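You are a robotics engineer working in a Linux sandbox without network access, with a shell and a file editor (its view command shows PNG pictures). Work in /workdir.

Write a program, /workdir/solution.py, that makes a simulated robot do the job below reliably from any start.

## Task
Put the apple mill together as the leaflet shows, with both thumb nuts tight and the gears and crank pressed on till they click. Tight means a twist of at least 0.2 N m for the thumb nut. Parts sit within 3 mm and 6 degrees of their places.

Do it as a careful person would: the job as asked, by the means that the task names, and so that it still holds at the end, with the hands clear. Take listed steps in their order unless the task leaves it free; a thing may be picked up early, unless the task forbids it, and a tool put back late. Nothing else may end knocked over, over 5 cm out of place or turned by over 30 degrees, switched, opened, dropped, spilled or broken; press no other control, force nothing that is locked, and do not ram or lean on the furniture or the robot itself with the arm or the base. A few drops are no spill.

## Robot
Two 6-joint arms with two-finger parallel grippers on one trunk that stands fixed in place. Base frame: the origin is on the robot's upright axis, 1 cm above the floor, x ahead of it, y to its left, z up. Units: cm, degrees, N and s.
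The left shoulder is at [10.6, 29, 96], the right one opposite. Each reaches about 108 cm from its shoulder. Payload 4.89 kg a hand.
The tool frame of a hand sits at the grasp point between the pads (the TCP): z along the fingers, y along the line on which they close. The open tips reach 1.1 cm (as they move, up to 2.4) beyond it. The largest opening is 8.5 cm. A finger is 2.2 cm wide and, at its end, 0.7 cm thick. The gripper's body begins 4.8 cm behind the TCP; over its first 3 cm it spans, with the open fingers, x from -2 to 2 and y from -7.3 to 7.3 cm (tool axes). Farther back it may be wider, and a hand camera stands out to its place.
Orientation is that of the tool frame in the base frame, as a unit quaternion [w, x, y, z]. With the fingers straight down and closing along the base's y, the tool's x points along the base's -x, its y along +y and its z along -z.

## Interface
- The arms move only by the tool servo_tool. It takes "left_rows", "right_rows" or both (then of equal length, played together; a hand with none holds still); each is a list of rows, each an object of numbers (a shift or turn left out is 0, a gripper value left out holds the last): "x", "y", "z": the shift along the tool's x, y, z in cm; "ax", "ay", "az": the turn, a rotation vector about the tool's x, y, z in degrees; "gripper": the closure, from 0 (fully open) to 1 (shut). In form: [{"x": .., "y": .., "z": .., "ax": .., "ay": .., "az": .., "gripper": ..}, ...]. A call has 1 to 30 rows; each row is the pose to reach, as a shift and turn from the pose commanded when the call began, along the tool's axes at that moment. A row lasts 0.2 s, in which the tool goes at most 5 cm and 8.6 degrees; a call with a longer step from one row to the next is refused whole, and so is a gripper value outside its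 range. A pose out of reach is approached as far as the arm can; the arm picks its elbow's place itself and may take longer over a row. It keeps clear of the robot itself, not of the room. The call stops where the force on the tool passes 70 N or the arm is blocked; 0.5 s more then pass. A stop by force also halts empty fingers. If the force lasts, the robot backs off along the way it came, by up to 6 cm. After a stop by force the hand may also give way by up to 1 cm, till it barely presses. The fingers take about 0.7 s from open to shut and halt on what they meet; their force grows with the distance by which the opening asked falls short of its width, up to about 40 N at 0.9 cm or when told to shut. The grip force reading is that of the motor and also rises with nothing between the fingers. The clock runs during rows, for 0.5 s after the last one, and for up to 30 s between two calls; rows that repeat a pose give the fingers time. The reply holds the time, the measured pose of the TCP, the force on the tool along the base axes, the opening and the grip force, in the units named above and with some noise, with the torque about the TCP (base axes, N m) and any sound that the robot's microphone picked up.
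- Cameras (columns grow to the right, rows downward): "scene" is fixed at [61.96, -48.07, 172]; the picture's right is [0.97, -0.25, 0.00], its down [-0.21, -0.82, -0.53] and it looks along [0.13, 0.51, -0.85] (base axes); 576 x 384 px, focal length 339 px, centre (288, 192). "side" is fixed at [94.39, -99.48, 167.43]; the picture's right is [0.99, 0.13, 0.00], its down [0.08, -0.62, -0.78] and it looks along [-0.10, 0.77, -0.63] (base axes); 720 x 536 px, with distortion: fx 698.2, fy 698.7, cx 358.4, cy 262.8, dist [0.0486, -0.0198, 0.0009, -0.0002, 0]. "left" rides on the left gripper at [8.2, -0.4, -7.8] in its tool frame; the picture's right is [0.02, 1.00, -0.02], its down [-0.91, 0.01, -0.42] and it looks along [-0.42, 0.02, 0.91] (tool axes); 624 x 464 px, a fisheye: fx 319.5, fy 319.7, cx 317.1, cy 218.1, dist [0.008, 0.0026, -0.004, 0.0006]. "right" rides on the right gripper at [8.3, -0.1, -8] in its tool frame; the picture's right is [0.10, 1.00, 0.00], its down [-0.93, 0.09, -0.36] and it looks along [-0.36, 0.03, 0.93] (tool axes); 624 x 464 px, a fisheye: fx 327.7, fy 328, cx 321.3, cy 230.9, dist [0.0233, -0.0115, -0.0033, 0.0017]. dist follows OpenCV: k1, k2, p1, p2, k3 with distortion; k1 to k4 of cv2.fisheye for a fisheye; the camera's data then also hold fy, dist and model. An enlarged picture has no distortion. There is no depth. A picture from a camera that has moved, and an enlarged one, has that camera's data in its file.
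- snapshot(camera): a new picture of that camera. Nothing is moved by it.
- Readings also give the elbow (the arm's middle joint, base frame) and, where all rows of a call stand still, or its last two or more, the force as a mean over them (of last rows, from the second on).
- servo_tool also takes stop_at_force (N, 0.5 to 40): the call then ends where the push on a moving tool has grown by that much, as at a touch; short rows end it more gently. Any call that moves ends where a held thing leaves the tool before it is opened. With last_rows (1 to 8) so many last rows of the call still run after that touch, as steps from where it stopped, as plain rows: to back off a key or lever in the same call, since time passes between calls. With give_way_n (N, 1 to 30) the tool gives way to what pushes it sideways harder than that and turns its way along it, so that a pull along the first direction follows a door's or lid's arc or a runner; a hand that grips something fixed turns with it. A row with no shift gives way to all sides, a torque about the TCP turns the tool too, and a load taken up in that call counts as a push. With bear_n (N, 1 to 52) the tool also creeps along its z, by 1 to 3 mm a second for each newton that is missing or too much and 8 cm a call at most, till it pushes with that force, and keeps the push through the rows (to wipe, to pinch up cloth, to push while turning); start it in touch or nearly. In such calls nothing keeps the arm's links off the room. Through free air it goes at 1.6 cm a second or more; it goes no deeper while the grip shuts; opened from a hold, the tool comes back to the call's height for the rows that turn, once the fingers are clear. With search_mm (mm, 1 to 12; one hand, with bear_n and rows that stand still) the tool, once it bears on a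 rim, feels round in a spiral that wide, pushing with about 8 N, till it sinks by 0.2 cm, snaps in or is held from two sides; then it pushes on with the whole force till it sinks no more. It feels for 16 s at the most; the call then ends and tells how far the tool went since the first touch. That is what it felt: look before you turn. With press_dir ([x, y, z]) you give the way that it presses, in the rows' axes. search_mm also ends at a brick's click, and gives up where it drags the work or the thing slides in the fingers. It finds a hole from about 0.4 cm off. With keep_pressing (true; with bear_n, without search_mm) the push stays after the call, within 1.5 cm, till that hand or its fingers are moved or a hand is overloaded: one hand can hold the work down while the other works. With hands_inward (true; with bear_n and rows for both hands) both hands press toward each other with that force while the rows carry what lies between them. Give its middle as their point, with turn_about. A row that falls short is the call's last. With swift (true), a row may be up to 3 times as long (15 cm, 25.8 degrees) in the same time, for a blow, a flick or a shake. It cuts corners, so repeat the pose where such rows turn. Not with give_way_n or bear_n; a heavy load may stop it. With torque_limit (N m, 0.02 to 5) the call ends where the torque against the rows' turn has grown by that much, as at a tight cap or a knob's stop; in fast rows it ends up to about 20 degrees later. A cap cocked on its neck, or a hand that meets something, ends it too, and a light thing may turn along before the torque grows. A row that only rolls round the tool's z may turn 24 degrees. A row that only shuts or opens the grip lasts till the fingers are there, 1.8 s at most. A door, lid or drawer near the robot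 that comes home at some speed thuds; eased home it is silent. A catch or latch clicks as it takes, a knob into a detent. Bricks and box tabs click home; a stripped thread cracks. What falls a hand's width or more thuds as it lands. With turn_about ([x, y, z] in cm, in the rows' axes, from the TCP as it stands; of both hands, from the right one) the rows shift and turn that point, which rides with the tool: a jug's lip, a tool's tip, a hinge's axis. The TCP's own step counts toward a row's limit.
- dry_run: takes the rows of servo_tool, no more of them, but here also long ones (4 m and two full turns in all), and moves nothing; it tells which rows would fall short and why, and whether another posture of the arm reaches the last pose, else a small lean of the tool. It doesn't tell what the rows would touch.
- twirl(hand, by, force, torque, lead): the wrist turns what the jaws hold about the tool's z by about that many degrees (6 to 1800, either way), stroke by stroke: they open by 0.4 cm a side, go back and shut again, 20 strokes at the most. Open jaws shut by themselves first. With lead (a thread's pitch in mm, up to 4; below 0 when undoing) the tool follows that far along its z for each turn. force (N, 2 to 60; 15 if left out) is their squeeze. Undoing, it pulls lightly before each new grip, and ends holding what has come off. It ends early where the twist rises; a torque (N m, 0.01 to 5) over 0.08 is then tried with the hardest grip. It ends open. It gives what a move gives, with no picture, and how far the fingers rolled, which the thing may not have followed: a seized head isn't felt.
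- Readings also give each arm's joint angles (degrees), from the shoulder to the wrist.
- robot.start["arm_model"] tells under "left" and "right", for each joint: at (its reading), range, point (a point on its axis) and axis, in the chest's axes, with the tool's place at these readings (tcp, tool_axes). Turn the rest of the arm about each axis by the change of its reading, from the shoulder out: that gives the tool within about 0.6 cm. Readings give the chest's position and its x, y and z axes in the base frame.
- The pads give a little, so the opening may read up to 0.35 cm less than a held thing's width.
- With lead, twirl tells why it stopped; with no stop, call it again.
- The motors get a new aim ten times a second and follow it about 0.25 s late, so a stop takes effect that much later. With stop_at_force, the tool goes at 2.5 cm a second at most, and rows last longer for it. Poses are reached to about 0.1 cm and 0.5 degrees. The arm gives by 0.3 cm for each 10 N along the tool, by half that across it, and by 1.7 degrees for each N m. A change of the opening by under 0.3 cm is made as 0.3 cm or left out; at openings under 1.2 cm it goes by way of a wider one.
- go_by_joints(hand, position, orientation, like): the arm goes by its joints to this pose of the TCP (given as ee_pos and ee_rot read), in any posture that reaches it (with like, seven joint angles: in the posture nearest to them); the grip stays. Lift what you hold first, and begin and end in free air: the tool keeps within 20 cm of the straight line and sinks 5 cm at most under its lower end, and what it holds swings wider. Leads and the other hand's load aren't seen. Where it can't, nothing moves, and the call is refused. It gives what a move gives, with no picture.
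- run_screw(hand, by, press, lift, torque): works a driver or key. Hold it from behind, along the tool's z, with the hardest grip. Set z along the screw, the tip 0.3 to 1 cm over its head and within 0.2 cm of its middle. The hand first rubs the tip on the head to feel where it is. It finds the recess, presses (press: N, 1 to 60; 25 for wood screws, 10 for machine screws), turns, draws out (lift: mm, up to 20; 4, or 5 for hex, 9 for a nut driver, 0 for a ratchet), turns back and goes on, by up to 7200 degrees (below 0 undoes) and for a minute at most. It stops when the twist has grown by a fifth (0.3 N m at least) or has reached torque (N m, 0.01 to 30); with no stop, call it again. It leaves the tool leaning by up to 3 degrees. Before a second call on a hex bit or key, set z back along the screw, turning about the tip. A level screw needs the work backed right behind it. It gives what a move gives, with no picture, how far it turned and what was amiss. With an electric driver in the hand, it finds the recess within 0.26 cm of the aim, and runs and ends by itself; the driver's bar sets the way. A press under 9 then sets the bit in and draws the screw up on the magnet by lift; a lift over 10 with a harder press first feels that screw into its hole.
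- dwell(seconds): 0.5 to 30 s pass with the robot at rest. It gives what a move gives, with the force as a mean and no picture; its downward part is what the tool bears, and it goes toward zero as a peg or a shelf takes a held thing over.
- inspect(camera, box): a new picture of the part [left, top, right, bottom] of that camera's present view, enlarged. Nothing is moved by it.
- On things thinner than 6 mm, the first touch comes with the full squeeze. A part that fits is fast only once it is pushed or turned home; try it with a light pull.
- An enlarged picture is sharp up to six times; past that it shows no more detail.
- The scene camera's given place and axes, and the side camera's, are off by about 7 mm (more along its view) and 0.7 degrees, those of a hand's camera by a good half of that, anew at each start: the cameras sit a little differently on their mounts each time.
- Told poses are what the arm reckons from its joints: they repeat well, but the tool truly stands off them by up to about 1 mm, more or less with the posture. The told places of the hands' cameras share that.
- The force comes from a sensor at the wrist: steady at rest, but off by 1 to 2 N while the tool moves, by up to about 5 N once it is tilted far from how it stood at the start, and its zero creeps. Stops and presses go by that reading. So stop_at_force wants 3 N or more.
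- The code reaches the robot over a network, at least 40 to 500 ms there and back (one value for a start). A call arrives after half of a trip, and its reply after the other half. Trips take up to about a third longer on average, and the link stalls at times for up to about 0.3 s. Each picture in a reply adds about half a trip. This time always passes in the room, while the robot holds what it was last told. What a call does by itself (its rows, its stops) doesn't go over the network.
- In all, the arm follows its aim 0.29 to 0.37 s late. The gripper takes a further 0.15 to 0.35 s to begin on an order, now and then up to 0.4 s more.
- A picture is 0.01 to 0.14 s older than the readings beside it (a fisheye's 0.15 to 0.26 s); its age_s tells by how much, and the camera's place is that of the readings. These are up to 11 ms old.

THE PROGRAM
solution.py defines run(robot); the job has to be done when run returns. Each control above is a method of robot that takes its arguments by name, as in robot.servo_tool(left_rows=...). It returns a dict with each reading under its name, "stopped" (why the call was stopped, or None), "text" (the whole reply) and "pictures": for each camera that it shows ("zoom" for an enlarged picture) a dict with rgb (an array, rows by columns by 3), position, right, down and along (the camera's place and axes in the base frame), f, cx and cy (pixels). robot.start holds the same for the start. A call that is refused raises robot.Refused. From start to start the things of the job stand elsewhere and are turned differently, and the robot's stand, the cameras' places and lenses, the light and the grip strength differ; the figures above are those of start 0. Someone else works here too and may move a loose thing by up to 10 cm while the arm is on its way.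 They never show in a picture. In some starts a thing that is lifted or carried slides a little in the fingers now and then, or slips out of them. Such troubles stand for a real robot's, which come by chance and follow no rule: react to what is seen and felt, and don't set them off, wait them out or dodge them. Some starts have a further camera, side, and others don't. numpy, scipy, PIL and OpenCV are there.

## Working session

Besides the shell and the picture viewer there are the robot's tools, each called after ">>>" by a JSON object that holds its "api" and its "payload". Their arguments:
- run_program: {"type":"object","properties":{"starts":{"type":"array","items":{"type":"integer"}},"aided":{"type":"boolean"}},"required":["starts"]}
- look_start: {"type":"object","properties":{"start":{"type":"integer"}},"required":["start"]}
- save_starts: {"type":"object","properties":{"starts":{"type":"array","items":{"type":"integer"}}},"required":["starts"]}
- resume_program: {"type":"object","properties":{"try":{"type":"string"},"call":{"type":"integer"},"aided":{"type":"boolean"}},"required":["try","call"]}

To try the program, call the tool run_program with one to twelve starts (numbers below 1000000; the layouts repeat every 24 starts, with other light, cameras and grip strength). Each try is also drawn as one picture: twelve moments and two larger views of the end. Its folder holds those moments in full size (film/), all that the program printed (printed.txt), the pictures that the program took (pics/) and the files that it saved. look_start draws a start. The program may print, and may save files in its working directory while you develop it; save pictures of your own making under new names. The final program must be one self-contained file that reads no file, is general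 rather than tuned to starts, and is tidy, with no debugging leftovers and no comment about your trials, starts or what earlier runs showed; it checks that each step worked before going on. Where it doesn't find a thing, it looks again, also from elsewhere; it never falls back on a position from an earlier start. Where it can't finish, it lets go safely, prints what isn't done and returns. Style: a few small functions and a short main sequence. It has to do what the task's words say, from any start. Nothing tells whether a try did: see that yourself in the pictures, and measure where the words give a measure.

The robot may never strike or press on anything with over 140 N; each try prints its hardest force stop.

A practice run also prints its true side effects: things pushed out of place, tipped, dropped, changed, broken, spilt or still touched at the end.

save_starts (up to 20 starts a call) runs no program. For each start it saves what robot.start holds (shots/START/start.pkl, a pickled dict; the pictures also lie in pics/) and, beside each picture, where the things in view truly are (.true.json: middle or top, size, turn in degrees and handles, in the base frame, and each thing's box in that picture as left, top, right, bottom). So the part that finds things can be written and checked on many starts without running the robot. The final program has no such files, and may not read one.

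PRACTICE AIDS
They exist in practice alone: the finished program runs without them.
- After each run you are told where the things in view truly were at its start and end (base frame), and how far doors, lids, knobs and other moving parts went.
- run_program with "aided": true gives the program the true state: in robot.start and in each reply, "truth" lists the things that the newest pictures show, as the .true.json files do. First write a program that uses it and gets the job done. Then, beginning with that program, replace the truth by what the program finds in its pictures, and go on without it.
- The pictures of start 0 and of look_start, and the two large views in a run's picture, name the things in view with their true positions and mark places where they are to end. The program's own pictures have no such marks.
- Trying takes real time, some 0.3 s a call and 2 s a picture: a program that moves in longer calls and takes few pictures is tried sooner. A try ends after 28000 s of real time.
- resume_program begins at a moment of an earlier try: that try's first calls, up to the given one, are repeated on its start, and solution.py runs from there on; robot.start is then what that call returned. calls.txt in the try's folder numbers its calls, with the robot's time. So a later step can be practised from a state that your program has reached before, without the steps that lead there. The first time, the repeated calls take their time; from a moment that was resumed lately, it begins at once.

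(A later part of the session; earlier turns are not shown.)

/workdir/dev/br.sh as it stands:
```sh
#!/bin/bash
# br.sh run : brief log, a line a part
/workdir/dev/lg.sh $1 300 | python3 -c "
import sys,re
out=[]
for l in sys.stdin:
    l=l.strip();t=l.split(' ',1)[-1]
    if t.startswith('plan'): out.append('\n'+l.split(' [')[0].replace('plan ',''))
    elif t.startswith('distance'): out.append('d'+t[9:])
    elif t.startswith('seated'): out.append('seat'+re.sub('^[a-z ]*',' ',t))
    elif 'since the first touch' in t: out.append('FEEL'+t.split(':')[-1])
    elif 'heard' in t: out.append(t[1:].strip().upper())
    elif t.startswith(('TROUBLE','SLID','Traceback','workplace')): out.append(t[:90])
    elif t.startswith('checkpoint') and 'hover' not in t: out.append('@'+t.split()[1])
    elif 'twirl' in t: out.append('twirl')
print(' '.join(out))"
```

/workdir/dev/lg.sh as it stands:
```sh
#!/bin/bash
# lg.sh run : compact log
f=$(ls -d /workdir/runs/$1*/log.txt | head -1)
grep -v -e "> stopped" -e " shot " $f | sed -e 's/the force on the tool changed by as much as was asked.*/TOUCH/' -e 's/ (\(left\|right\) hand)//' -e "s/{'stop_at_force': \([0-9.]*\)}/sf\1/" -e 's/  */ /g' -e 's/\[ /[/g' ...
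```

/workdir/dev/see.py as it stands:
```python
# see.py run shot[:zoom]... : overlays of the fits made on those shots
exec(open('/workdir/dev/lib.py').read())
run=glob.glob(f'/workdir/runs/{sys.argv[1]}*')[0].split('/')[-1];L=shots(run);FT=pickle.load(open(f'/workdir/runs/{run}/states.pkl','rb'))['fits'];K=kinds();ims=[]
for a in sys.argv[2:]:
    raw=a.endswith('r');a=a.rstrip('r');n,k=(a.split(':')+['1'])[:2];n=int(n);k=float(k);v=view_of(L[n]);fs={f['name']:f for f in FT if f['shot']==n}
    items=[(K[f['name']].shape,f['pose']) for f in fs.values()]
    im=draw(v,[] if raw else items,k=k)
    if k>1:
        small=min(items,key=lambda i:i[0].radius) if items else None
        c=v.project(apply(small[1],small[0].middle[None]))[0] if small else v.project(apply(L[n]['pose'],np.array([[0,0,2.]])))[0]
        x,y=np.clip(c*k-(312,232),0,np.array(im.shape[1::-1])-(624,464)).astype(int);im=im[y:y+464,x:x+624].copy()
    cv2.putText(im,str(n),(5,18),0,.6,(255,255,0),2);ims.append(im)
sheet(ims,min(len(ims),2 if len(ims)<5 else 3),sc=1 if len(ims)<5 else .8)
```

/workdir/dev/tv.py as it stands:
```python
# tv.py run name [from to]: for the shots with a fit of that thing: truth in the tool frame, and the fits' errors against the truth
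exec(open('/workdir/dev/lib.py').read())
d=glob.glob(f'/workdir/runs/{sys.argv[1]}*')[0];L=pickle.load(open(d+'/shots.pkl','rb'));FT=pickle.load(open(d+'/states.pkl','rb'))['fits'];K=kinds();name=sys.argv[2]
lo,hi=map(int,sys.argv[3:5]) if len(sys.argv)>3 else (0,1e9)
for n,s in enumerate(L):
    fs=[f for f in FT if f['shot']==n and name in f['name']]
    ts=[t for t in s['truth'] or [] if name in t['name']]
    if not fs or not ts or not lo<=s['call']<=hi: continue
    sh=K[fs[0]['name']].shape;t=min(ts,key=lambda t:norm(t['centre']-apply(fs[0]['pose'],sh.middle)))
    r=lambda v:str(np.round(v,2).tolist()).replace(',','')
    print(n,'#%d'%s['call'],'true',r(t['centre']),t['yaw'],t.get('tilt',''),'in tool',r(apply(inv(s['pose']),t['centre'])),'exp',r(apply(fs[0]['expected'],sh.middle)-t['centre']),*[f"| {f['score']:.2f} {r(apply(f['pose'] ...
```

View /workdir/runs/023_start1/film.png

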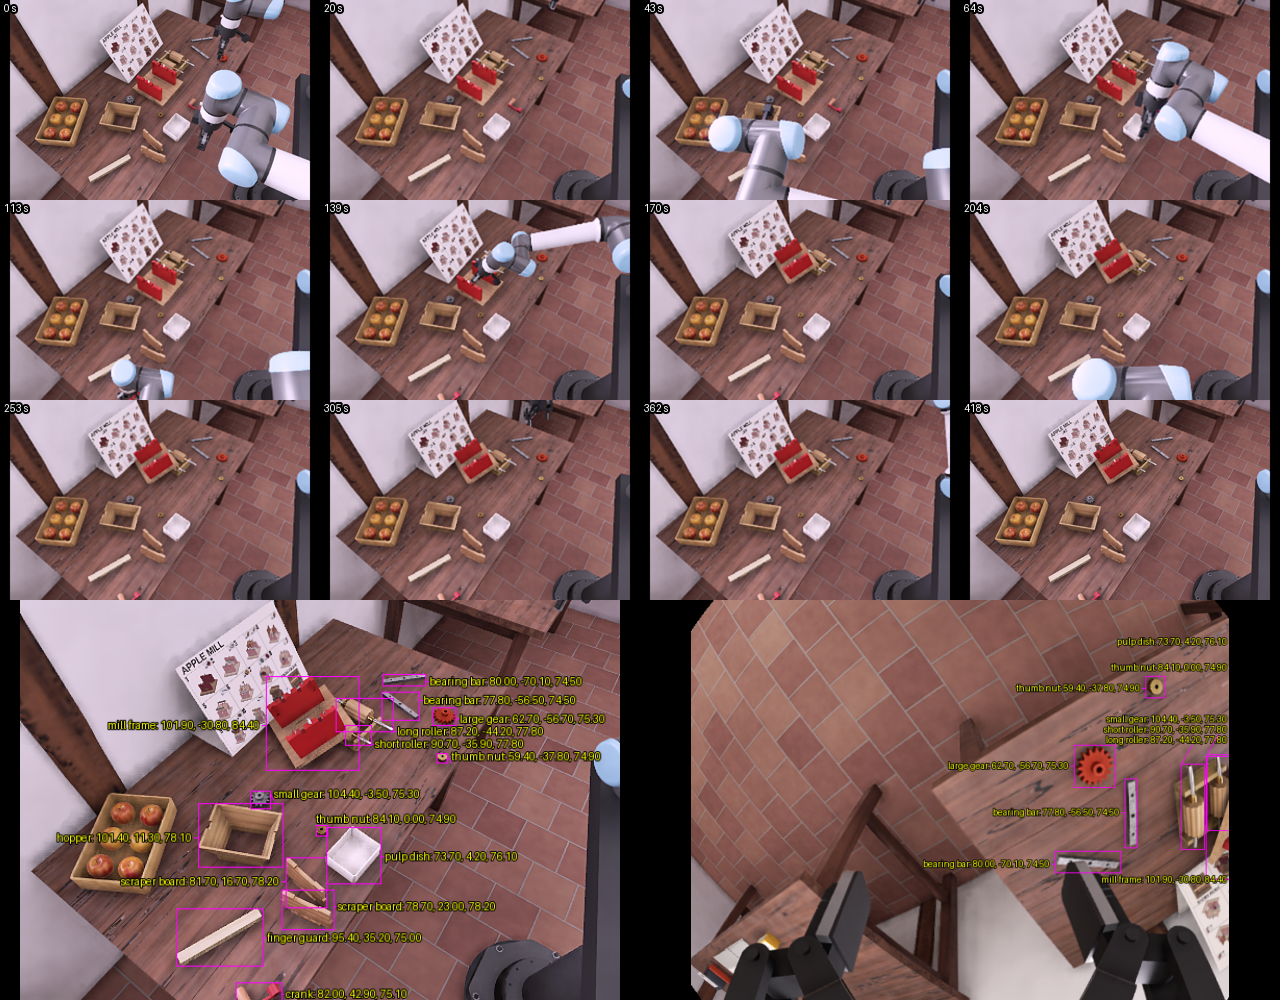

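```bash
cd /workdir && for r in 023_start0 023_start2 023_start4; do dev/lg.sh $r 170 | grep sf35; done; dev/br.sh 023_start2; dev/br.sh 023_start4; python3 dev/tv.py 023_start0 hopper 410 440;python3 dev/tv.py 023_start0 hopper 514 520; echo; python3 dev/tv.py 023_start2 hopper 380 500; echo; python3 dev/tv.py 023_start4 hopper 290 500
```

```text
 186 #53 l 7 sf35 at [76.25 10.43 87.83] err [.05 .03 -.01 -.12 -.04 -.01] F [-.1 .8 -15.6] w 1.8 
 273 #82 r 7 sf35 at [89.15 -17.2 88.86] err [-.04 .01 .05 1.84 .14 -.09] F [.8 1.5 -23.8] w 2.08 
 183 #53 l 7 sf35 at [77.54 17.26 88.27] err [-.09 -.02 -.04 . .2 .04] F [-.3 -.1 -23.2] w 1.8 
@34 workplace [72. -14. 74.11] 180 8.9 78.3 ['large gear', 'thumb nut', 'thumb nut'] 
127 large gear left .0 direct 
176 thumb nut left .2 direct 
213 thumb nut right .0 direct 
256 frame right .2 direct TROUBLE the frame is not where it was @118 workplace [72.09 -15.63 74.16] 180 .7 77.8 [] 
367 pulp dish left .0 direct d.05 d.08 seat .6 [-.05 -.05 -.02 -.22 -.13 .13] @133 
413 short roller right .0 direct d.07 d.06 seat .56 [-.06 -.03 -.02 .81 0 .7] @150 
456 long roller right 3.3 direct d-.0 d.02 seat .66 [-.06 -.01 .05 .27 .04 -.1] @165 
495 scraper board left 2.3 direct d.04 d.06 seat .69 [0 .01 .06 -.08 .09 .27] @185 
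551 scraper board left 1.2 direct d4.0 FEEL [-.13, .16, -.03] d-.02 seat .79 [-.01 -.05 .01 .21 -.17 -.03] @205 
629 bearing bar right 2.4 direct d.03 d.05 seat .76 [0 -.02 .08 -.87 -.3 -.24] @222 
678 bearing bar right 2.4 direct d.04 d.06 seat .78 [-.02 -.05 .06 -.65 -.19 -.3] @237 
719 thumb nut left .6 direct d1.02 FEEL [-.09, -.01, -.12] d.85 d.79 seat .73 [.02 -.04 .03 -.23 -.12 -.01] @257 
793 thumb nut right .6 direct SLID d.62 d.61 FEEL [-.05, .09, -.06] d.55 FEEL [-.03, -.21, -.03] SLID d.9 d.83 seat .71 [.12 -.01 .02 .1 .08 .] @302 
1032 small gear left 5.5 direct d.16 d.12 HEARD: SNAP seat .45 [-.01 -.08 .01 .12 .51 -.04] @334 
1162 large gear left 6.0 direct d.48 FEEL [-.06, .04, .4] d.09 HEARD: SNAP seat .45 [.05 -.06 -.04 .18 1.08 -.12] @365 
1316 crank right 17.3 stopover 
1354 crank left 5.9 direct d.23 d.23 HEARD: SNAP seat .69 [-.07 .04 .13 -.65 .34 -.13] @410 
1468 hopper left .6 direct d.01 d-.06 seat .76 [.08 .02 -.04 -.35 -.26 .17] @427 
1517 finger guard left .9 direct d.06 d.09 seat .85 [-.04 .02 .15 -.16 .55 .03] @442
@34 workplace [74. 16. 73.44] -150 4.7 78.4 ['thumb nut'] 
125 thumb nut left .0 direct 
169 frame left .0 direct 
202 pulp dish left .0 direct d.05 d.04 seat .55 [-.07 .05 . -.74 .99 .26] @75 
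243 short roller left .2 direct d.01 d.0 seat .5 [-.03 .03 .07 1.01 .09 -.35] @90 
279 long roller left 6.6 direct d-.04 d-.02 seat .66 [.01 .09 -.04 .3 . -.23] @105 
314 scraper board left 1.1 direct d-.07 d-.05 seat .76 [-.02 .01 .02 .19 .02 -.13] @120 
354 scraper board left 1.2 direct d3.95 FEEL [.31, .22, -.02] d-.06 seat .72 [0 .07 -.04 .37 -.33 -.16] @136 
432 hopper left 1.9 direct 
467 bearing bar right 5.2 direct d.03 d.04 seat .74 [.06 -.05 .05 -.64 -.08 0] @169 
518 bearing bar right 2.7 direct d-.07 d-.07 seat .79 [. .04 .06 .66 .18 -.02] @186 
561 thumb nut left .6 direct d.75 d.76 d.71 seat .69 [.03 .01 .04 .09 -.28 .] @206 
611 thumb nut left .6 direct d.7 d.66 d.63 seat .59 [-.23 -.29 -.12 .9 -.45 -.01] @224 
655 small gear left 5.5 direct d.07 d.05 HEARD: SNAP seat .47 [-.04 -.05 . .07 .38 1.04] @242 
711 large gear left 5.9 direct d.08 d.04 HEARD: SNAP seat .44 [.01 .04 0 -.38 -.2 .28] @262 
777 crank right 19.9 stopover 
810 crank left 5.8 direct d.15 d.18 HEARD: SNAP seat .73 [.06 .06 .11 -.5 -.34 .71] @315 
970 hopper left .6 direct d2.18 FEEL [-.22, -.09, -2.19] d-.06 seat .71 [-.08 .01 -.09 -.08 -.11 -.14] @333 
1036 finger guard left .0 direct d1.21 FEEL [.24, -.1, -1.15] d-.01 seat .84 [.09 -.03 .1 .24 .62 .] @349
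120 #412 true [77.9 -35.9 77.3] -155.0 0 in tool [0.06 5.12 14.47] exp [0.05 -0.08 0.03] | 0.76 [0.06 -0.07 0.04]
121 #418 true [72.0 7.7 97.0] -165.0 0 in tool [0.18 5.11 5.66] exp [0.14 -0.07 0.11] | 0.72 [0.07 -0.04 0.07] | 0.72 [0.07 -0.04 0.06]
122 #420 true [72.1 7.9 94.5] -165.0 0 in tool [0.18 5.13 5.6] exp [0.14 -0.08 0.05] | 0.73 [0.07 -0.05 0.01] | 0.74 [0.07 -0.04 0.0]
123 #423 true [72.0 8.0 92.3] -165.0 6 in tool [0.26 5.16 5.62] exp [0.23 -0.09 0.04] | 0.72 [0.14 -0.06 0.05] | 0.73 [0.14 -0.06 0.05]
124 #427 true [72.0 7.9 96.9] -165.0 1 in tool [0.21 5.06 5.63] exp [0.16 -0.01 0.09] | 0.72 [0.08 0.01 0.06] | 0.72 [0.08 0.02 0.06]
125 #429 true [72.0 7.9 94.4] -165.0 1 in tool [0.2 5.1 5.59] exp [0.15 -0.04 0.05] | 0.72 [0.07 -0.01 0.02] | 0.72 [0.07 -0.01 0.01]
126 #432 true [72.0 7.9 92.2] -166.0 7 in tool [0.23 5.1 5.63] exp [0.19 -0.05 0.07] | 0.72 [0.13 -0.02 0.11] | 0.72 [0.13 -0.01 0.1]
127 #436 true [72.0 8.0 96.9] -165.0 1 in tool [0.21 5.18 5.65] exp [0.19 -0.13 0.08] | 0.71 [0.12 -0.1 0.06] | 0.71 [0.12 -0.1 0.06]
128 #438 true [72.1 7.9 94.4] -166.0 1 in tool [0.2 5.08 5.62] exp [0.15 -0.03 0.09] | 0.75 [0.09 0.0 0.07] | 0.75 [0.09 0.01 0.06]
129 #440 true [72.1 7.9 94.4] -166.0 1 in tool [0.2 5.08 5.62] exp [0.15 -0.03 0.08] | 0.74 [0.09 0.0 0.07] | 0.74 [0.09 0.01 0.06]
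156 #514 true [72.0 8.0 94.5] -165.0 1 in tool [0.11 5.1 5.57] exp [0.13 -0.03 0.03] | 0.75 [0.07 -0.01 0.02] | 0.76 [0.06 -0.0 0.01]
157 #517 true [72.0 7.6 91.8] -166.0 0 in tool [0.06 5.1 5.52] exp [0.07 -0.03 -0.03] | 0.74 [0.11 -0.01 0.05] | 0.75 [0.12 -0.01 0.05]
158 #520 true [72.0 7.7 91.8] -166.0 0 in tool [0.07 5.25 14.51] exp [0.14 0.17 0.03] | 0.77 [0.14 -0.11 0.04]

119 #414 true [92.8 17.3 78.4] 89.0 0 in tool [0.01 -5.03 14.59] exp [-0.06 0.02 -0.0] | 0.79 [-0.07 0.02 -0.11]
120 #420 true [72.1 -15.9 98.0] -1.0 0 in tool [-0.0 -5.01 5.53] exp [-0.01 -0.04 -0.03] | 0.72 [0.01 -0.01 -0.08] | 0.72 [0.01 -0.01 -0.08]
121 #422 true [72.1 -15.8 95.5] 0.0 0 in tool [0.0 -5.04 5.56] exp [-0.0 -0.0 -0.01] | 0.72 [0.02 0.02 -0.07] | 0.72 [0.02 0.02 -0.08]
122 #424 true [72.1 -15.8 92.9] 0.0 0 in tool [0.01 -5.04 5.49] exp [0.0 -0.02 -0.08] | 0.78 [0.02 0.02 -0.11] | 0.78 [0.02 0.02 -0.11]
123 #427 true [72.1 -15.8 92.9] 0.0 0 in tool [0.01 -4.99 14.5] exp [-0.06 -0.03 -0.02] | 0.76 [0.0 0.01 -0.05]
125 #435 true [72.1 -15.8 92.9] 0.0 0 in tool [3.06 -0.02 10.03] exp [-0.06 -0.03 -0.02] | 0.82 [0.01 0.01 -0.09]
126 #437 true [72.1 -15.8 92.9] 0.0 0 in tool [2.1 -0.02 7.34] exp [0.01 0.01 -0.09] | 0.77 [0.01 0.02 -0.09]
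127 #439 true [72.1 -15.8 92.9] 0.0 0 in tool [1.61 -0.04 5.78] exp [0.01 0.02 -0.09] | 0.77 [0.0 0.02 -0.09]
128 #442 true [72.1 -15.8 92.9] 0.0 0 in tool [1.65 -0.08 14.7] exp [0.0 0.02 -0.09] | 0.78 [0.02 0.02 -0.09]

91 #319 true [63.1 72.0 77.7] 51.0 0 in tool [-0.02 -5.03 14.56] exp [-0.06 0.07 0.02] | 0.70 [-0.06 0.05 0.02]
92 #325 true [75.2 15.6 97.4] 31.0 0 in tool [0.15 -5.07 5.58] exp [0.05 0.06 -0.03] | 0.68 [0.04 0.1 -0.04] | 0.69 [0.04 0.1 -0.04]
93 #327 true [75.2 15.8 94.9] 31.0 0 in tool [0.07 -5.02 5.62] exp [0.01 -0.01 0.03] | 0.63 [-0.0 0.02 0.01] | 0.64 [-0.0 0.03 0.01]
94 #330 true [75.0 15.7 92.2] 32.0 1 in tool [0.1 -5.02 5.63] exp [0.03 0.0 0.04] | 0.70 [0.02 0.05 0.04] | 0.70 [0.02 0.05 0.04]
95 #333 true [75.0 15.7 92.2] 32.0 0 in tool [0.05 -5.0 14.61] exp [0.11 0.04 0.09] | 0.71 [0.03 0.01 0.01]
97 #341 true [75.0 15.7 92.2] 32.0 0 in tool [0.11 0.04 10.37] exp [0.11 0.04 0.09] | 0.59 [0.05 0.01 0.04]
98 #343 true [75.0 15.7 92.2] 32.0 0 in tool [0.07 0.09 7.47] exp [0.05 0.01 0.04] | 0.72 [0.06 0.03 0.05]
99 #346 true [75.2 15.7 92.2] 32.0 0 in tool [0.06 0.04 5.73] exp [-0.14 0.03 0.05] | 0.68 [-0.02 0.04 0.04]
100 #349 true [75.2 15.7 92.2] 32.0 0 in tool [0.11 0.09 14.73] exp [-0.02 0.04 0.04] | 0.63 [0.01 -0.0 0.07]
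```

```bash
cd /workdir && python3 dev/tv.py 023_start0 frame 300 440 | cut -d' ' -f1,2,6,7,14-; python3 dev/see.py 023_start0 121 122 123 158
```

```text
98 #300 80.1] -165.0 exp [0.09 -0.08 0.1] | 0.75 [0.06 -0.1 0.14]
99 #302 80.1] -165.0 exp [0.06 -0.1 0.14] | 0.74 [0.04 -0.06 0.15]
100 #304 80.1] -165.0 exp [0.04 -0.06 0.15] | 0.75 [0.05 -0.05 0.11]
101 #308 80.1] -165.0 exp [0.05 -0.05 0.11] | 0.76 [0.08 -0.05 0.13]
102 #323 80.1] -166.0 exp [-0.02 0.05 0.13] | 0.81 [0.1 0.01 0.09]
104 #333 80.1] -166.0 exp [0.1 0.01 0.09] | 0.86 [0.05 0.07 0.11]
105 #335 80.1] -166.0 exp [0.05 0.07 0.11] | 0.87 [0.06 0.08 0.11]
106 #337 80.1] -166.0 exp [0.06 0.08 0.11] | 0.87 [0.06 0.07 0.11]
107 #339 80.1] -166.0 exp [0.06 0.07 0.11] | 0.87 [0.06 0.07 0.11]
108 #342 80.1] -166.0 exp [0.06 0.07 0.11] | 0.80 [0.01 0.1 0.12]
109 #346 80.1] -166.0 exp [0.01 0.1 0.12] | 0.78 [-0.01 0.1 0.13]
110 #361 80.1] -166.0 exp [-0.11 0.3 0.13] | 0.70 [0.03 0.07 0.13]
115 #386 80.1] -166.0 exp [0.03 0.07 0.13] | 0.75 [0.03 0.01 0.15]
116 #388 80.1] -166.0 exp [0.03 0.01 0.15] | 0.75 [0.03 0.05 0.14]
117 #390 80.1] -166.0 exp [0.03 0.05 0.14] | 0.73 [0.03 0.02 0.14]
118 #394 80.1] -166.0 exp [0.03 0.02 0.14] | 0.73 [0.01 0.05 0.14]
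119 #409 80.1] -166.0 exp [0.01 0.05 0.14] | 0.76 [0.06 0.02 0.12]
121 #418 80.1] -166.0 exp [0.06 0.02 0.12] | 0.69 [0.07 0.08 0.13]
122 #420 80.1] -166.0 exp [0.07 0.08 0.13] | 0.76 [0.1 0.05 0.12]
123 #423 80.1] -166.0 exp [0.1 0.05 0.12] | 0.76 [0.11 0.06 0.12]
124 #427 80.1] -166.0 exp [0.11 0.06 0.12] | 0.70 [0.08 0.08 0.11]
125 #429 80.1] -166.0 exp [0.08 0.08 0.11] | 0.68 [0.1 0.05 0.14]
126 #432 80.1] -166.0 exp [0.1 0.05 0.14] | 0.77 [0.09 0.06 0.14]
127 #436 80.1] -166.0 exp [0.09 0.06 0.14] | 0.72 [0.1 0.05 0.11]
128 #438 80.1] -166.0 exp [0.1 0.05 0.11] | 0.69 [0.08 0.07 0.13]
129 #440 80.1] -166.0 exp [0.08 0.07 0.13] | 0.70 [0.08 0.07 0.13]
```

View /tmp/m.png

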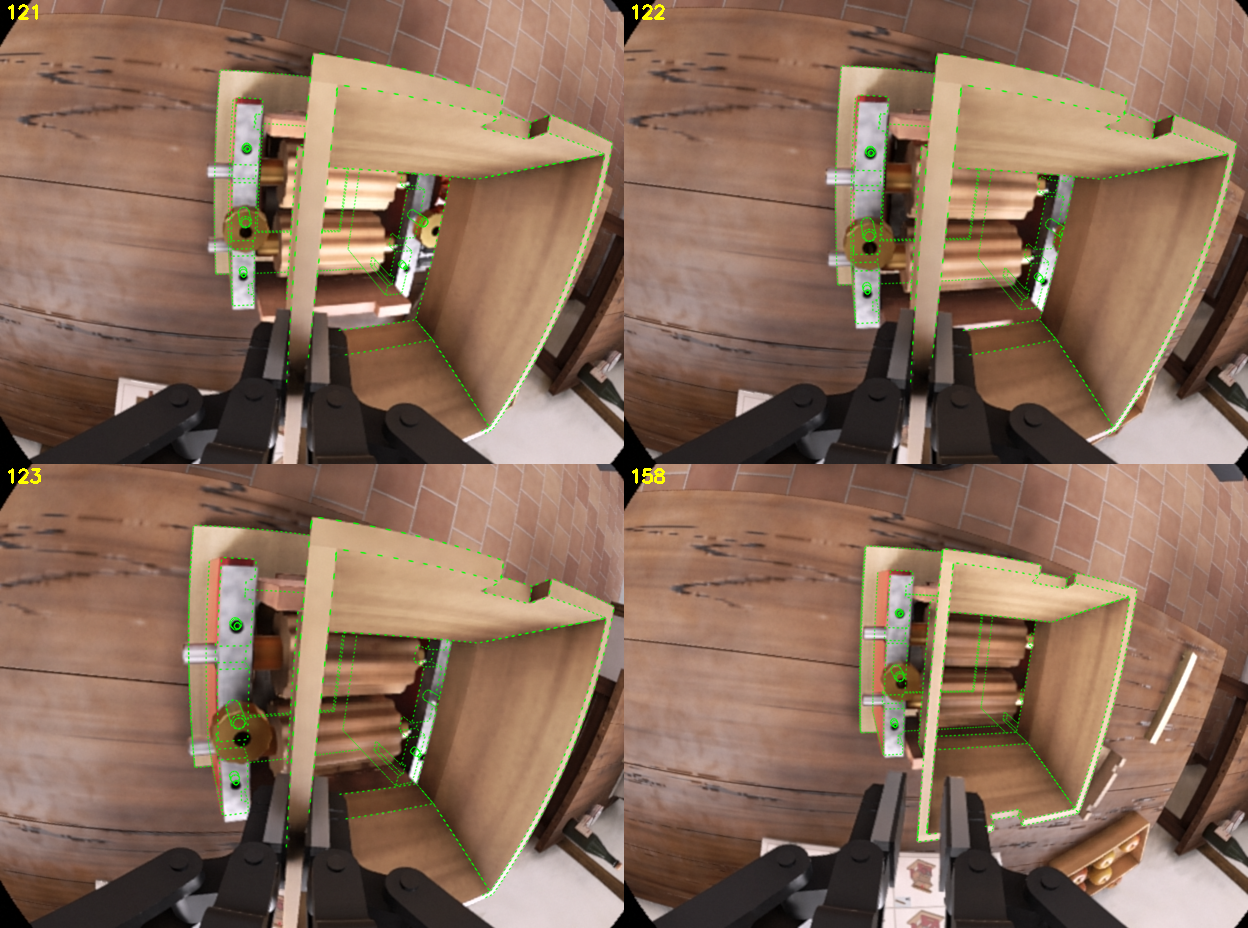

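```bash
cd /workdir && wc -l src/* && cat src/head.py src/a_geometry.py src/b_parts.py
```

```text
  208 src/a_geometry.py
  181 src/b_parts.py
  162 src/c_vision.py
  175 src/d_arm.py
   57 src/e_calibrate.py
  152 src/f_find.py
  185 src/g_bench.py
  191 src/h_plan.py
   16 src/head.py
  285 src/i_steps.py
   66 src/j_main.py
 1678 total
import copy
import itertools
import math
import re
from collections import namedtuple
from contextlib import suppress
from functools import cached_property, lru_cache
from operator import itemgetter

import cv2
import numpy as np
from scipy import ndimage
from scipy.optimize import least_squares
from scipy.spatial import ConvexHull
from scipy.spatial.transform import Rotation
from scipy.stats import trim_mean
# ---------------------------------------------------------------- poses and solids

UP = np.array([0.0, 0.0, 1.0])
inv = np.linalg.inv
norm = np.linalg.norm
first = itemgetter(0)


def pose(axes=np.eye(3), place=(0, 0, 0)):
    T = np.eye(4)
    T[:3, :3], T[:3, 3] = axes, place
    return T


def shift(x=0.0, y=0.0, z=0.0):
    return pose(place=(x, y, z))


def turn(axis, degrees):
    i, j = {"x": (1, 2), "y": (2, 0), "z": (0, 1)}[axis]
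    c, s = math.cos(math.radians(degrees)), math.sin(math.radians(degrees))
    T = np.eye(4)
    T[i, i], T[i, j], T[j, i], T[j, j] = c, -s, s, c
    return T


def motion(v):
    """The pose for six numbers: a shift in cm and a rotation vector in degrees."""
    return pose(cv2.Rodrigues(np.radians(np.asarray(v[3:6], float)))[0], v[:3])


def numbers(T):
    return np.r_[T[:3, 3], Rotation.from_matrix(T[:3, :3]).as_rotvec(degrees=True)]


def apply(T, points):
    return np.asarray(points, float) @ T[:3, :3].T + T[:3, 3]


def unit(v):
    return np.asarray(v, float) / (norm(v, axis=-1, keepdims=True) + 1e-12)


def apart(A, B):
    """Distance and angle between two poses."""
    cosine = (np.sum(A[:3, :3] * B[:3, :3]) - 1) / 2
    return norm(A[:3, 3] - B[:3, 3]), math.degrees(math.acos(min(1.0, max(-1.0, cosine))))


def between(A, B, share):
    return A @ motion(numbers(inv(A) @ B) * share)


def heading(T):
    return math.degrees(math.atan2(T[1, 0], T[0, 0]))


def wrap(angle, period=360.0):
    return (angle + period / 2) % period - period / 2


DOWN = turn("y", 180)
SIDES = (-1, 1)

# A convex solid between two outlines; `cone` is (foot, head, foot radius, head radius) if it is round.
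Solid = namedtuple("Solid", "low high cone", defaults=[None])


def box(x, y, z):
    outline = [(x[0], y[0]), (x[1], y[0]), (x[1], y[1]), (x[0], y[1])]
    return prism(outline, z)


def prism(outline, z):
    return Solid(*(np.array([(x, y, level) for x, y in outline], float) for level in z))


def span(half, middle=0.0):
    return middle - half, middle + half


def circle(radius, count):
    angles = np.arange(count) * 2 * np.pi / count
    return radius * np.c_[np.cos(angles), np.sin(angles), np.zeros(count)]


def lathe(*profile):
    """Round solids about z; the profile lists (z, radius) from foot to head."""
    return [Solid(circle(r0, 12) + z0 * UP, circle(r1, 12) + z1 * UP, (z0 * UP, z1 * UP, r0, r1))
            for (z0, r0), (z1, r1) in zip(profile, profile[1:]) if z1 > z0]


def placed(T, solids):
    return [Solid(apply(T, s.low), apply(T, s.high), s.cone and (*apply(T, s.cone[:2]), *s.cone[2:]))
            for s in solids]


def twice(solids):
    return solids + placed(turn("z", 180), solids)


def line(a, b, step):
    """Edge samples (place and direction) along a straight line."""
    count = max(1, round(norm(np.subtract(b, a)) / step + 0.013))
    shares = (np.arange(count)[:, None] + 0.5) / count
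    return np.c_[a + shares * np.subtract(b, a), np.tile(unit(np.subtract(b, a)), (count, 1))]


def ring(middle, radius, step, axis=UP):
    """Edge samples round a circle."""
    u = unit(np.cross(axis, (0.3, 0.5, 0.8)))
    rays = circle(1, max(10, round(2 * np.pi * radius / step)))[:, :2] @ [u, np.cross(axis, u)]
    return np.c_[middle + radius * rays, np.cross(axis, rays)]


class Shape:
    """A union of convex solids, with the edges that a camera can see on it."""

    def __init__(self, solids, marks=(), step=0.4):
        self.solids, self.marks, self.step = solids, marks, step
        corners = [np.vstack(s[:2]) for s in solids]
        self.bounds = np.array([(c.min(0), c.max(0)) for c in corners])
        boxes = [np.c_[np.vstack([-np.eye(3), np.eye(3)]), np.r_[low, -high]] for low, high in self.bounds]
        faces = [np.unique(np.vstack([ConvexHull(c).equations] + ([] if s.cone else [b])).round(5), axis=0)
                 for s, c, b in zip(solids, corners, boxes)]
        most = max(map(len, faces))
        self.planes = np.array([f[np.arange(most) % len(f)] for f in faces], np.float32)
        self.corners = np.vstack(corners)
        self.middle = (self.corners.min(0) + self.corners.max(0)) / 2
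        self.radius = norm(self.corners - self.middle, axis=1).max()

    def distance(self, points, near=slice(None)):
        """Signed distance of the points from the shape (a lower bound outside it)."""
        planes = self.planes[near]
        heights = np.float32(points) @ planes[..., :3].reshape(-1, 3).T + planes[..., 3].ravel()
        return heights.reshape(len(points), len(planes), -1).max(2).min(1)

    def hides(self, points, eye):
        """Which of the points the shape hides from the eye."""
        rays = eye - points
        lengths = norm(rays, axis=1, keepdims=True)
        normals = self.planes[..., :3].reshape(-1, 3).T
        heights = np.float32(points) @ normals + self.planes[..., 3].ravel() + np.float32(0.015)
        slopes = np.float32(rays / lengths) @ normals + np.float32(1e-9)
        cuts, slopes = (a.reshape(len(points), *self.planes.shape[:2]) for a in (-heights / slopes, slopes))
        enter = np.maximum(np.where(slopes < 0, cuts, -1e9).max(2), 0.02)
        leave = np.minimum(np.where(slopes >= 0, cuts, 1e9).min(2), lengths)
        return (enter < leave).any(1)

    @cached_property
    def creases(self):
        straight, curved = [np.zeros((0, 6))], list(self.marks)
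        for s in self.solids:
            if s.cone:
                axis = unit(s.cone[1] - s.cone[0])
                curved += [ring(s.cone[k], s.cone[2 + k], self.step, axis) for k in (0, 1)]
            else:
                for starts, ends in ((s.low, np.roll(s.low, 1, 0)), (s.high, np.roll(s.high, 1, 0)), s[:2]):
                    straight += [line(a, b, self.step) for a, b in zip(starts, ends) if norm(a - b) > 0.15]
        edges = np.vstack(straight)
        if len(edges):
            u = unit(np.cross(edges[:, 3:], (0.31, 0.52, 0.79)))
            v = np.cross(edges[:, 3:], u)
            filled = sum(self.distance(edges[:, :3] + c * u + s * v) < 0 for c, s, _ in circle(0.04, 24))
            edges = edges[(abs(filled - 12) > 1) & (filled < 23)]
        edges = np.vstack([edges, *curved])
        return edges[np.sort(np.unique(edges[:, :3].round(2), axis=0, return_index=True)[1])]

    def edges(self, eye):
        """Creases, and the outlines of round solids as seen from the eye."""
        found = [self.creases]
        for a, b, ra, rb in (s.cone for s in self.solids if s.cone):
            axis, ray = unit(b - a), eye - a
            across = ray - axis * (ray @ axis)
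            cosine = (ra + (rb - ra) * (ray @ axis) / norm(b - a)) / (norm(across) + 1e-9)
            if abs(cosine) < 0.9:
                for side in SIDES:
                    out = unit(across) * cosine + side * np.cross(axis, unit(across)) * math.sqrt(1 - cosine ** 2)
                    found.append(line(a + ra * out, b + rb * out, self.step / 1.5))
        return np.vstack(found)

    @cached_property
    def skin(self):
        """Points all over the surface, for collision checks."""
        points = []
        for s in self.solids:
            count = math.ceil(norm(s.high - s.low, axis=1).max() / 0.8)
            for share in np.linspace(0, 1, count + 1):
                outline = s.low + share * (s.high - s.low)
                points += [outline] + [line(a, b, 0.8)[:, :3] for a, b in zip(outline, np.roll(outline, 1, 0))]
        points = np.vstack(points)
        points = points[self.distance(points) > -0.05]
        return points[np.unique((points / 0.6).round(), axis=0, return_index=True)[1]]

    def closest(self, points, enough):
        """The least distance of any of the points from the shape, or `enough` if it is more."""
        low, high = self.bounds[:, 0] - enough, self.bounds[:, 1] + enough
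        points = points[((points > low.min(0)) & (points < high.max(0))).all(1)]
        near = ((points.max(0, initial=-1e9) > low) & (points.min(0, initial=1e9) < high)).all(1)
        return min(enough, self.distance(points, near).min()) if near.any() else enough


def gap(a, A, b, B, enough=1.0):
    """The distance between two shapes at their poses (below 0 if they overlap), or `enough` if it is more."""
    if norm(apply(A, a.middle) - apply(B, b.middle)) > a.radius + b.radius + enough:
        return enough
    T = inv(B) @ A
    return min(b.closest(apply(T, a.skin), enough), a.closest(apply(inv(T), b.skin), enough))
# ---------------------------------------------------------------- the parts and how to hold them

WIDEST, PAD, ROUGH = 8.53, 2.2, 6


def tip_reach(opening):
    """How far the finger tips stand out beyond the TCP."""
    return 1.1 + 5.7 * (math.sqrt(1 - ((opening / 2 - 0.52) / 5.7) ** 2) - 0.756)


class Grip:
    """The tool's pose in the part's frame, the width between the pads, and how much less good this grip is.

    A grip that costs ROUGH or more serves to shift a part on the table, but not to fit it."""

    def __init__(self, pose, width, cost):
        self.pose, self.width, self.cost = pose, width, cost


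def pinches(site, width, tilts, cost=0.0):
    """Grips whose pads reach down to the site and close along its y, leaning about that line."""
    grips = []
    for tilt in tilts:
        corner = -np.sign(tilt) * PAD / 2
        T = site @ DOWN @ shift(corner * max(-1, 1 - abs(tilt) / 45)) @ turn("y", tilt)
        T = T @ shift(-corner, 0, -tip_reach(width))
        grips += [Grip(T @ turn("z", flip), width, cost) for flip in (0, 180)]
    return grips


def turns(axis, count):
    return [turn(axis, 360 * k / count) for k in range(count)]


class Kind:
    """A sort of part: `alike` are the turns that leave it as it is, `stances` the ways it rests on the table."""

    def __init__(self, name, shape, alike=turns("z", 2), stances=(np.eye(4),), grips=(), count=1):
        self.name, self.shape, self.stances, self.grips, self.count = name, shape, stances, grips, count
        self.alike = np.array(alike)


TILTS, STEEP_TILTS = range(-50, 51, 10), range(-60, 61, 10)
ACROSS = turn("z", 90)
WALL, WALL_TOP, AXLE, AXLE_HEIGHT, HOPPER_HEIGHT = 7.1, 12.15, 2.9, 11.47, 14.48


def frame():
    """Its label faces -y; the rollers lie along y."""
    wall = span(0.9, WALL)
    half = [box(span(2.25), wall, (1.8, WALL_TOP)), box((5.87, 11), span(4.85), (1.45, 1.8))]
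    half += placed(shift(0, WALL), lathe((WALL_TOP, 0.4), (14.15, 0.4), (14.3, 0.3)))
    for s in SIDES:
        for x0, x1, top in ((2.25, 3.55, 10.87), (3.55, 6.07, WALL_TOP), (6.07, 7.13, 8.05), (7.13, 8.2, WALL_TOP)):
            half.append(box((s * x0, s * x1), wall, (1.8, top)))
        half.append(box((s * 6.07, s * 7.13), (6.65, 8), (8.05, WALL_TOP)))
        half += placed(shift(s * 4.8, WALL), lathe((WALL_TOP, 0.28), (12.55, 0.28), (12.98, 0.15)))
    base = [box(span(11), y, z) for y, z in (((-12, 9.5), (0, 1.45)), ((-12, -4.85), (1.45, 1.8)),
                                             ((4.85, 9.5), (1.45, 1.8)))]
    label = apply(shift(y=-8.02) @ turn("x", 90), box(span(3.53), (3.5, 5.37), (0, 0)).low)
    marks = [line(a, b, 0.4) for a, b in zip(label, np.roll(label, 1, 0))]
    grips = [g for s in SIDES for g in pinches(shift(0, s * WALL, 9.3), 1.8, range(-30, 31, 15))]
    return Kind("frame", Shape(twice(half) + base, marks), [np.eye(4)], grips=grips)


def dish():
    def outline(inset):
        corners = [np.array([5.05 * sx, 4.05 * sy, 0]) + circle(0.7 - inset, 8)[(2 * k + n) % 8]
                   for k, (sx, sy) in enumerate(((1, 1), (-1, 1), (-1, -1), (1, -1))) for n in range(3)]
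        return np.array(corners)

    outer, inner = outline(0), outline(0.28)
    walls = [prism(np.array([outer[k - 1], outer[k], inner[k], inner[k - 1]])[:, :2], (0.3, 4.45)) for k in range(12)]
    grips = [g for y in (-1.5, 0, 1.5) for g in pinches(shift(5.61, y, 2.2) @ ACROSS, 0.28, TILTS, abs(y) / 3)]
    grips += pinches(shift(0, 4.61, 2.2), 0.28, TILTS)
    return Kind("pulp dish", Shape(walls + [prism(outer[:, :2], (0, 0.3))]), grips=grips)


def roller(name, *tip, count=1):
    """It lies along y, with its long end toward -y."""
    profile = [(-9.65, 0.6), (-6.1, 0.6), (-6.1, 0.73), (-5.86, 1.0), (-4.17, 1.0), (-4.17, 2.68)]
    profile += [(-z, radius) for z, radius in profile[:0:-1]] + list(tip)
    grips = [g for tilt in TILTS for g in pinches(ACROSS @ turn("y", tilt) @ shift(z=(tilt / 80) ** 2 - 1.2), 5.3, [0])]
    return Kind(name, Shape(placed(turn("x", 90), lathe(*profile))), turns("y", 48), (shift(z=4.0), shift(z=2.68)), grips, count)


def board():
    thick = span(0.5)
    solids = [box(thick, span(6.59), (0, 4.05)), box(thick, span(6), (4.05, 7.82)), box(span(0.9), span(4), (0, 0.6))]
    return Kind("scraper board", Shape(solids + twice([box(thick, (3.1, 6), (7.82, 8.65))])),
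                grips=[g for tilt in TILTS for g in pinches(shift(z=5.7 + (tilt / 50) ** 2) @ ACROSS, 1.0, [tilt])], count=2)


def bar():
    holes = [ring((x, 0, z), 0.33 if x else 0.44, 0.2) for x in (-4.8, 0, 4.8) for z in (0, 1.2)]
    over = shift(z=1.2) @ turn("x", 180)
    grips = [g for x in (0, -3, 3) for g in pinches(shift(x, 0, 0.22), 1.7, STEEP_TILTS, abs(x))]
    grips += [g for x in (-5.5, 0, 5.5) for yaw in (-20, 20)
              for g in pinches(shift(x, 0, 0.22) @ turn("z", yaw), 2.1, (-50, -35, 35, 50), ROUGH)]
    return Kind("bearing bar", Shape([box(span(7.8), span(0.85), (0, 1.2))], holes),
                [T @ side for T in turns("z", 2) for side in (np.eye(4), over)], grips=grips, count=2)


def nut():
    shape = Shape(lathe((0, 0.76), (0.8, 0.76), (0.8, 1.42), (2, 1.42)), [ring(z * UP, 0.42, 0.15) for z in (0, 2)], 0.2)
    grips = [g for tilt in TILTS for g in pinches(shift(z=0.6 - abs(tilt) / 130), 2.8, [tilt])]
    return Kind("thumb nut", shape, turns("z", 24), grips=grips, count=2)


def gear(name, teeth, root, pitch, tip, bore):
    """Its hub points along z."""
    flank = [(root - 0.1, 0.33), (pitch, 0.27), (tip, 0.09)]
    tooth = prism([(x, -y) for x, y in flank] + flank[::-1], (0, 1.4))
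    solids = lathe((0, root), (1.4, root), (1.4, 1.2), (2.8, 1.2)) + [placed(T, [tooth])[0] for T in turns("z", teeth)]
    return Kind(name, Shape(solids, [ring(z * UP, bore, 0.15) for z in (0, 2.8)], 0.3), turns("z", teeth),
                grips=pinches(shift(z=1.55), 2.4, STEEP_TILTS))


def crank():
    """Its hub stands on z, and its arm points along -y."""
    handle = placed(shift(y=-6.15), lathe((0.65, 0.69), (1.95, 1.1), (5.17, 1.1), (5.67, 0.79)))
    shape = Shape(lathe((0, 1.3), (2.2, 1.3)) + [box(span(0.78), (-6.87, -1.1), (0.01, 0.65))] + handle,
                  [ring(z * UP, 0.61, 0.15) for z in (0, 2.2)], 0.3)
    stances = [shift(z=1.3) @ turn("x", 1.9) @ turn("y", 90 * s) for s in SIDES] + [np.eye(4)]
    grips = [g for tilt in range(-90, 91, 15) for g in pinches(shift(0.5 * np.sign(tilt), 0, 0.8), 2.6, [tilt])]
    grips += pinches(shift(z=0.3) @ ACROSS, 2.6, range(-30, 61, 15))
    for s, roll in itertools.product(SIDES, (-15, 0, 15)):
        site = shift(0, -6.15, 3.6) @ turn("z", roll) @ turn("y", 90 * s) @ shift(z=abs(roll) / 75 - 0.5)
        grips += pinches(site, 2.2, range(-45, 46, 15), ROUGH)
    grips += [g for s in SIDES for g in pinches(shift(z=1.1) @ turn("y", 90 * s) @ shift(z=-0.8) @ ACROSS, 2.2, STEEP_TILTS, 1)]
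    return Kind("crank", shape, [np.eye(4)], stances, grips)


def hopper():
    def corner(z):
        share = max(0, z - 2.3) / 6.2
        return 6 + 3 * share, 5 + 1.8 * share

    def side(z):
        x, y = corner(z)
        return np.array([(-x, y, z), (x, y, z), (x - 0.63, y - 0.62, z), (0.63 - x, y - 0.62, z)])

    def end(z, start=-99, stop=99):
        x, y = corner(z)
        return np.array([(x, max(start, -y), z), (x, min(stop, y), z),
                         (x - 0.63, min(stop, y - 0.62), z), (x - 0.63, max(start, 0.62 - y), z)])

    half = [Solid(side(0), side(2.3)), Solid(side(2.3), side(8.5)), Solid(end(0), end(2.3)), Solid(end(2.3), end(7.7)),
            Solid(end(7.7, stop=-1.25), end(8.5, stop=-1.25)), Solid(end(7.7, 1.25), end(8.5, 1.25)),
            box((6, 6.85), span(3), (1.2, 1.92))]
    grips = pinches(shift(0, 5.7, 5.8) @ turn("x", -16.2), 0.6, range(-40, 41, 10))
    grips += pinches(shift(7.1, 0, 5.2) @ ACROSS @ turn("x", 25.8), 0.57, range(-20, 21, 10), 0.5)
    return Kind("hopper", Shape(twice(half)), grips=grips)


def guard():
    wide = span(1.2)
    solids = [box(span(10.2), wide, (0.5, 2.2)), box(span(7.7), wide, (0, 0.5))] + twice([box((8.73, 10.2), wide, (0, 0.5))])
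    return Kind("finger guard", Shape(solids), grips=[g for x in (0, -4, 4) for g in pinches(shift(x, 0, 0.3), 2.4, TILTS, abs(x) / 2)])


def rest():
    spans = ((-7, -5.2, 4.08), (-5.2, -3.8, 3.4), (-3.8, 3.8, 4.08), (3.8, 5.2, 3.4), (5.2, 7, 4.08))
    wall = [box((x0, x1), (6.5, 7.7), (0.45, top)) for x0, x1, top in spans]
    return Kind("roller rest", Shape([box(span(7), span(8), (0, 0.45))] + twice(wall)))


def crate():
    walls = [box(span(12.9), (8.2, 8.9), (0, 6.4)), box((12.2, 12.9), span(8.2), (0, 6.4))]
    return Kind("apple crate", Shape(twice(walls), step=0.8))


FRAME, DISH, BOARD, BAR, NUT, CRANK, HOPPER, GUARD = frame(), dish(), board(), bar(), nut(), crank(), hopper(), guard()
ROLLER = roller("roller", (9.65, 0.6), count=2)
LONG_ROLLER = roller("long roller", (12.8, 0.6), (13.1, 0.43))
SHORT_ROLLER = roller("short roller", (8.15, 0.6), (8.15, 0.45), (10.5, 0.45), (10.8, 0.3))
SMALL_GEAR, LARGE_GEAR = gear("small gear", 12, 2.0, 2.49, 2.83, 0.47), gear("large gear", 16, 2.81, 3.33, 3.67, 0.63)
PARTS = (DISH, LONG_ROLLER, SHORT_ROLLER, BOARD, BAR, NUT, SMALL_GEAR, LARGE_GEAR, CRANK, HOPPER, GUARD)
REST, CRATE = rest(), crate()
TABLE = Kind("table", Shape([box(span(36), span(70), (-0.01, 0))], step=1.5))
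LEAFLET = Kind("leaflet", Shape([Solid(box((0, 19.3), span(21), (0, 0)).low, box((15.3, 16), span(21), (26.5, 26.5)).low)]))
```

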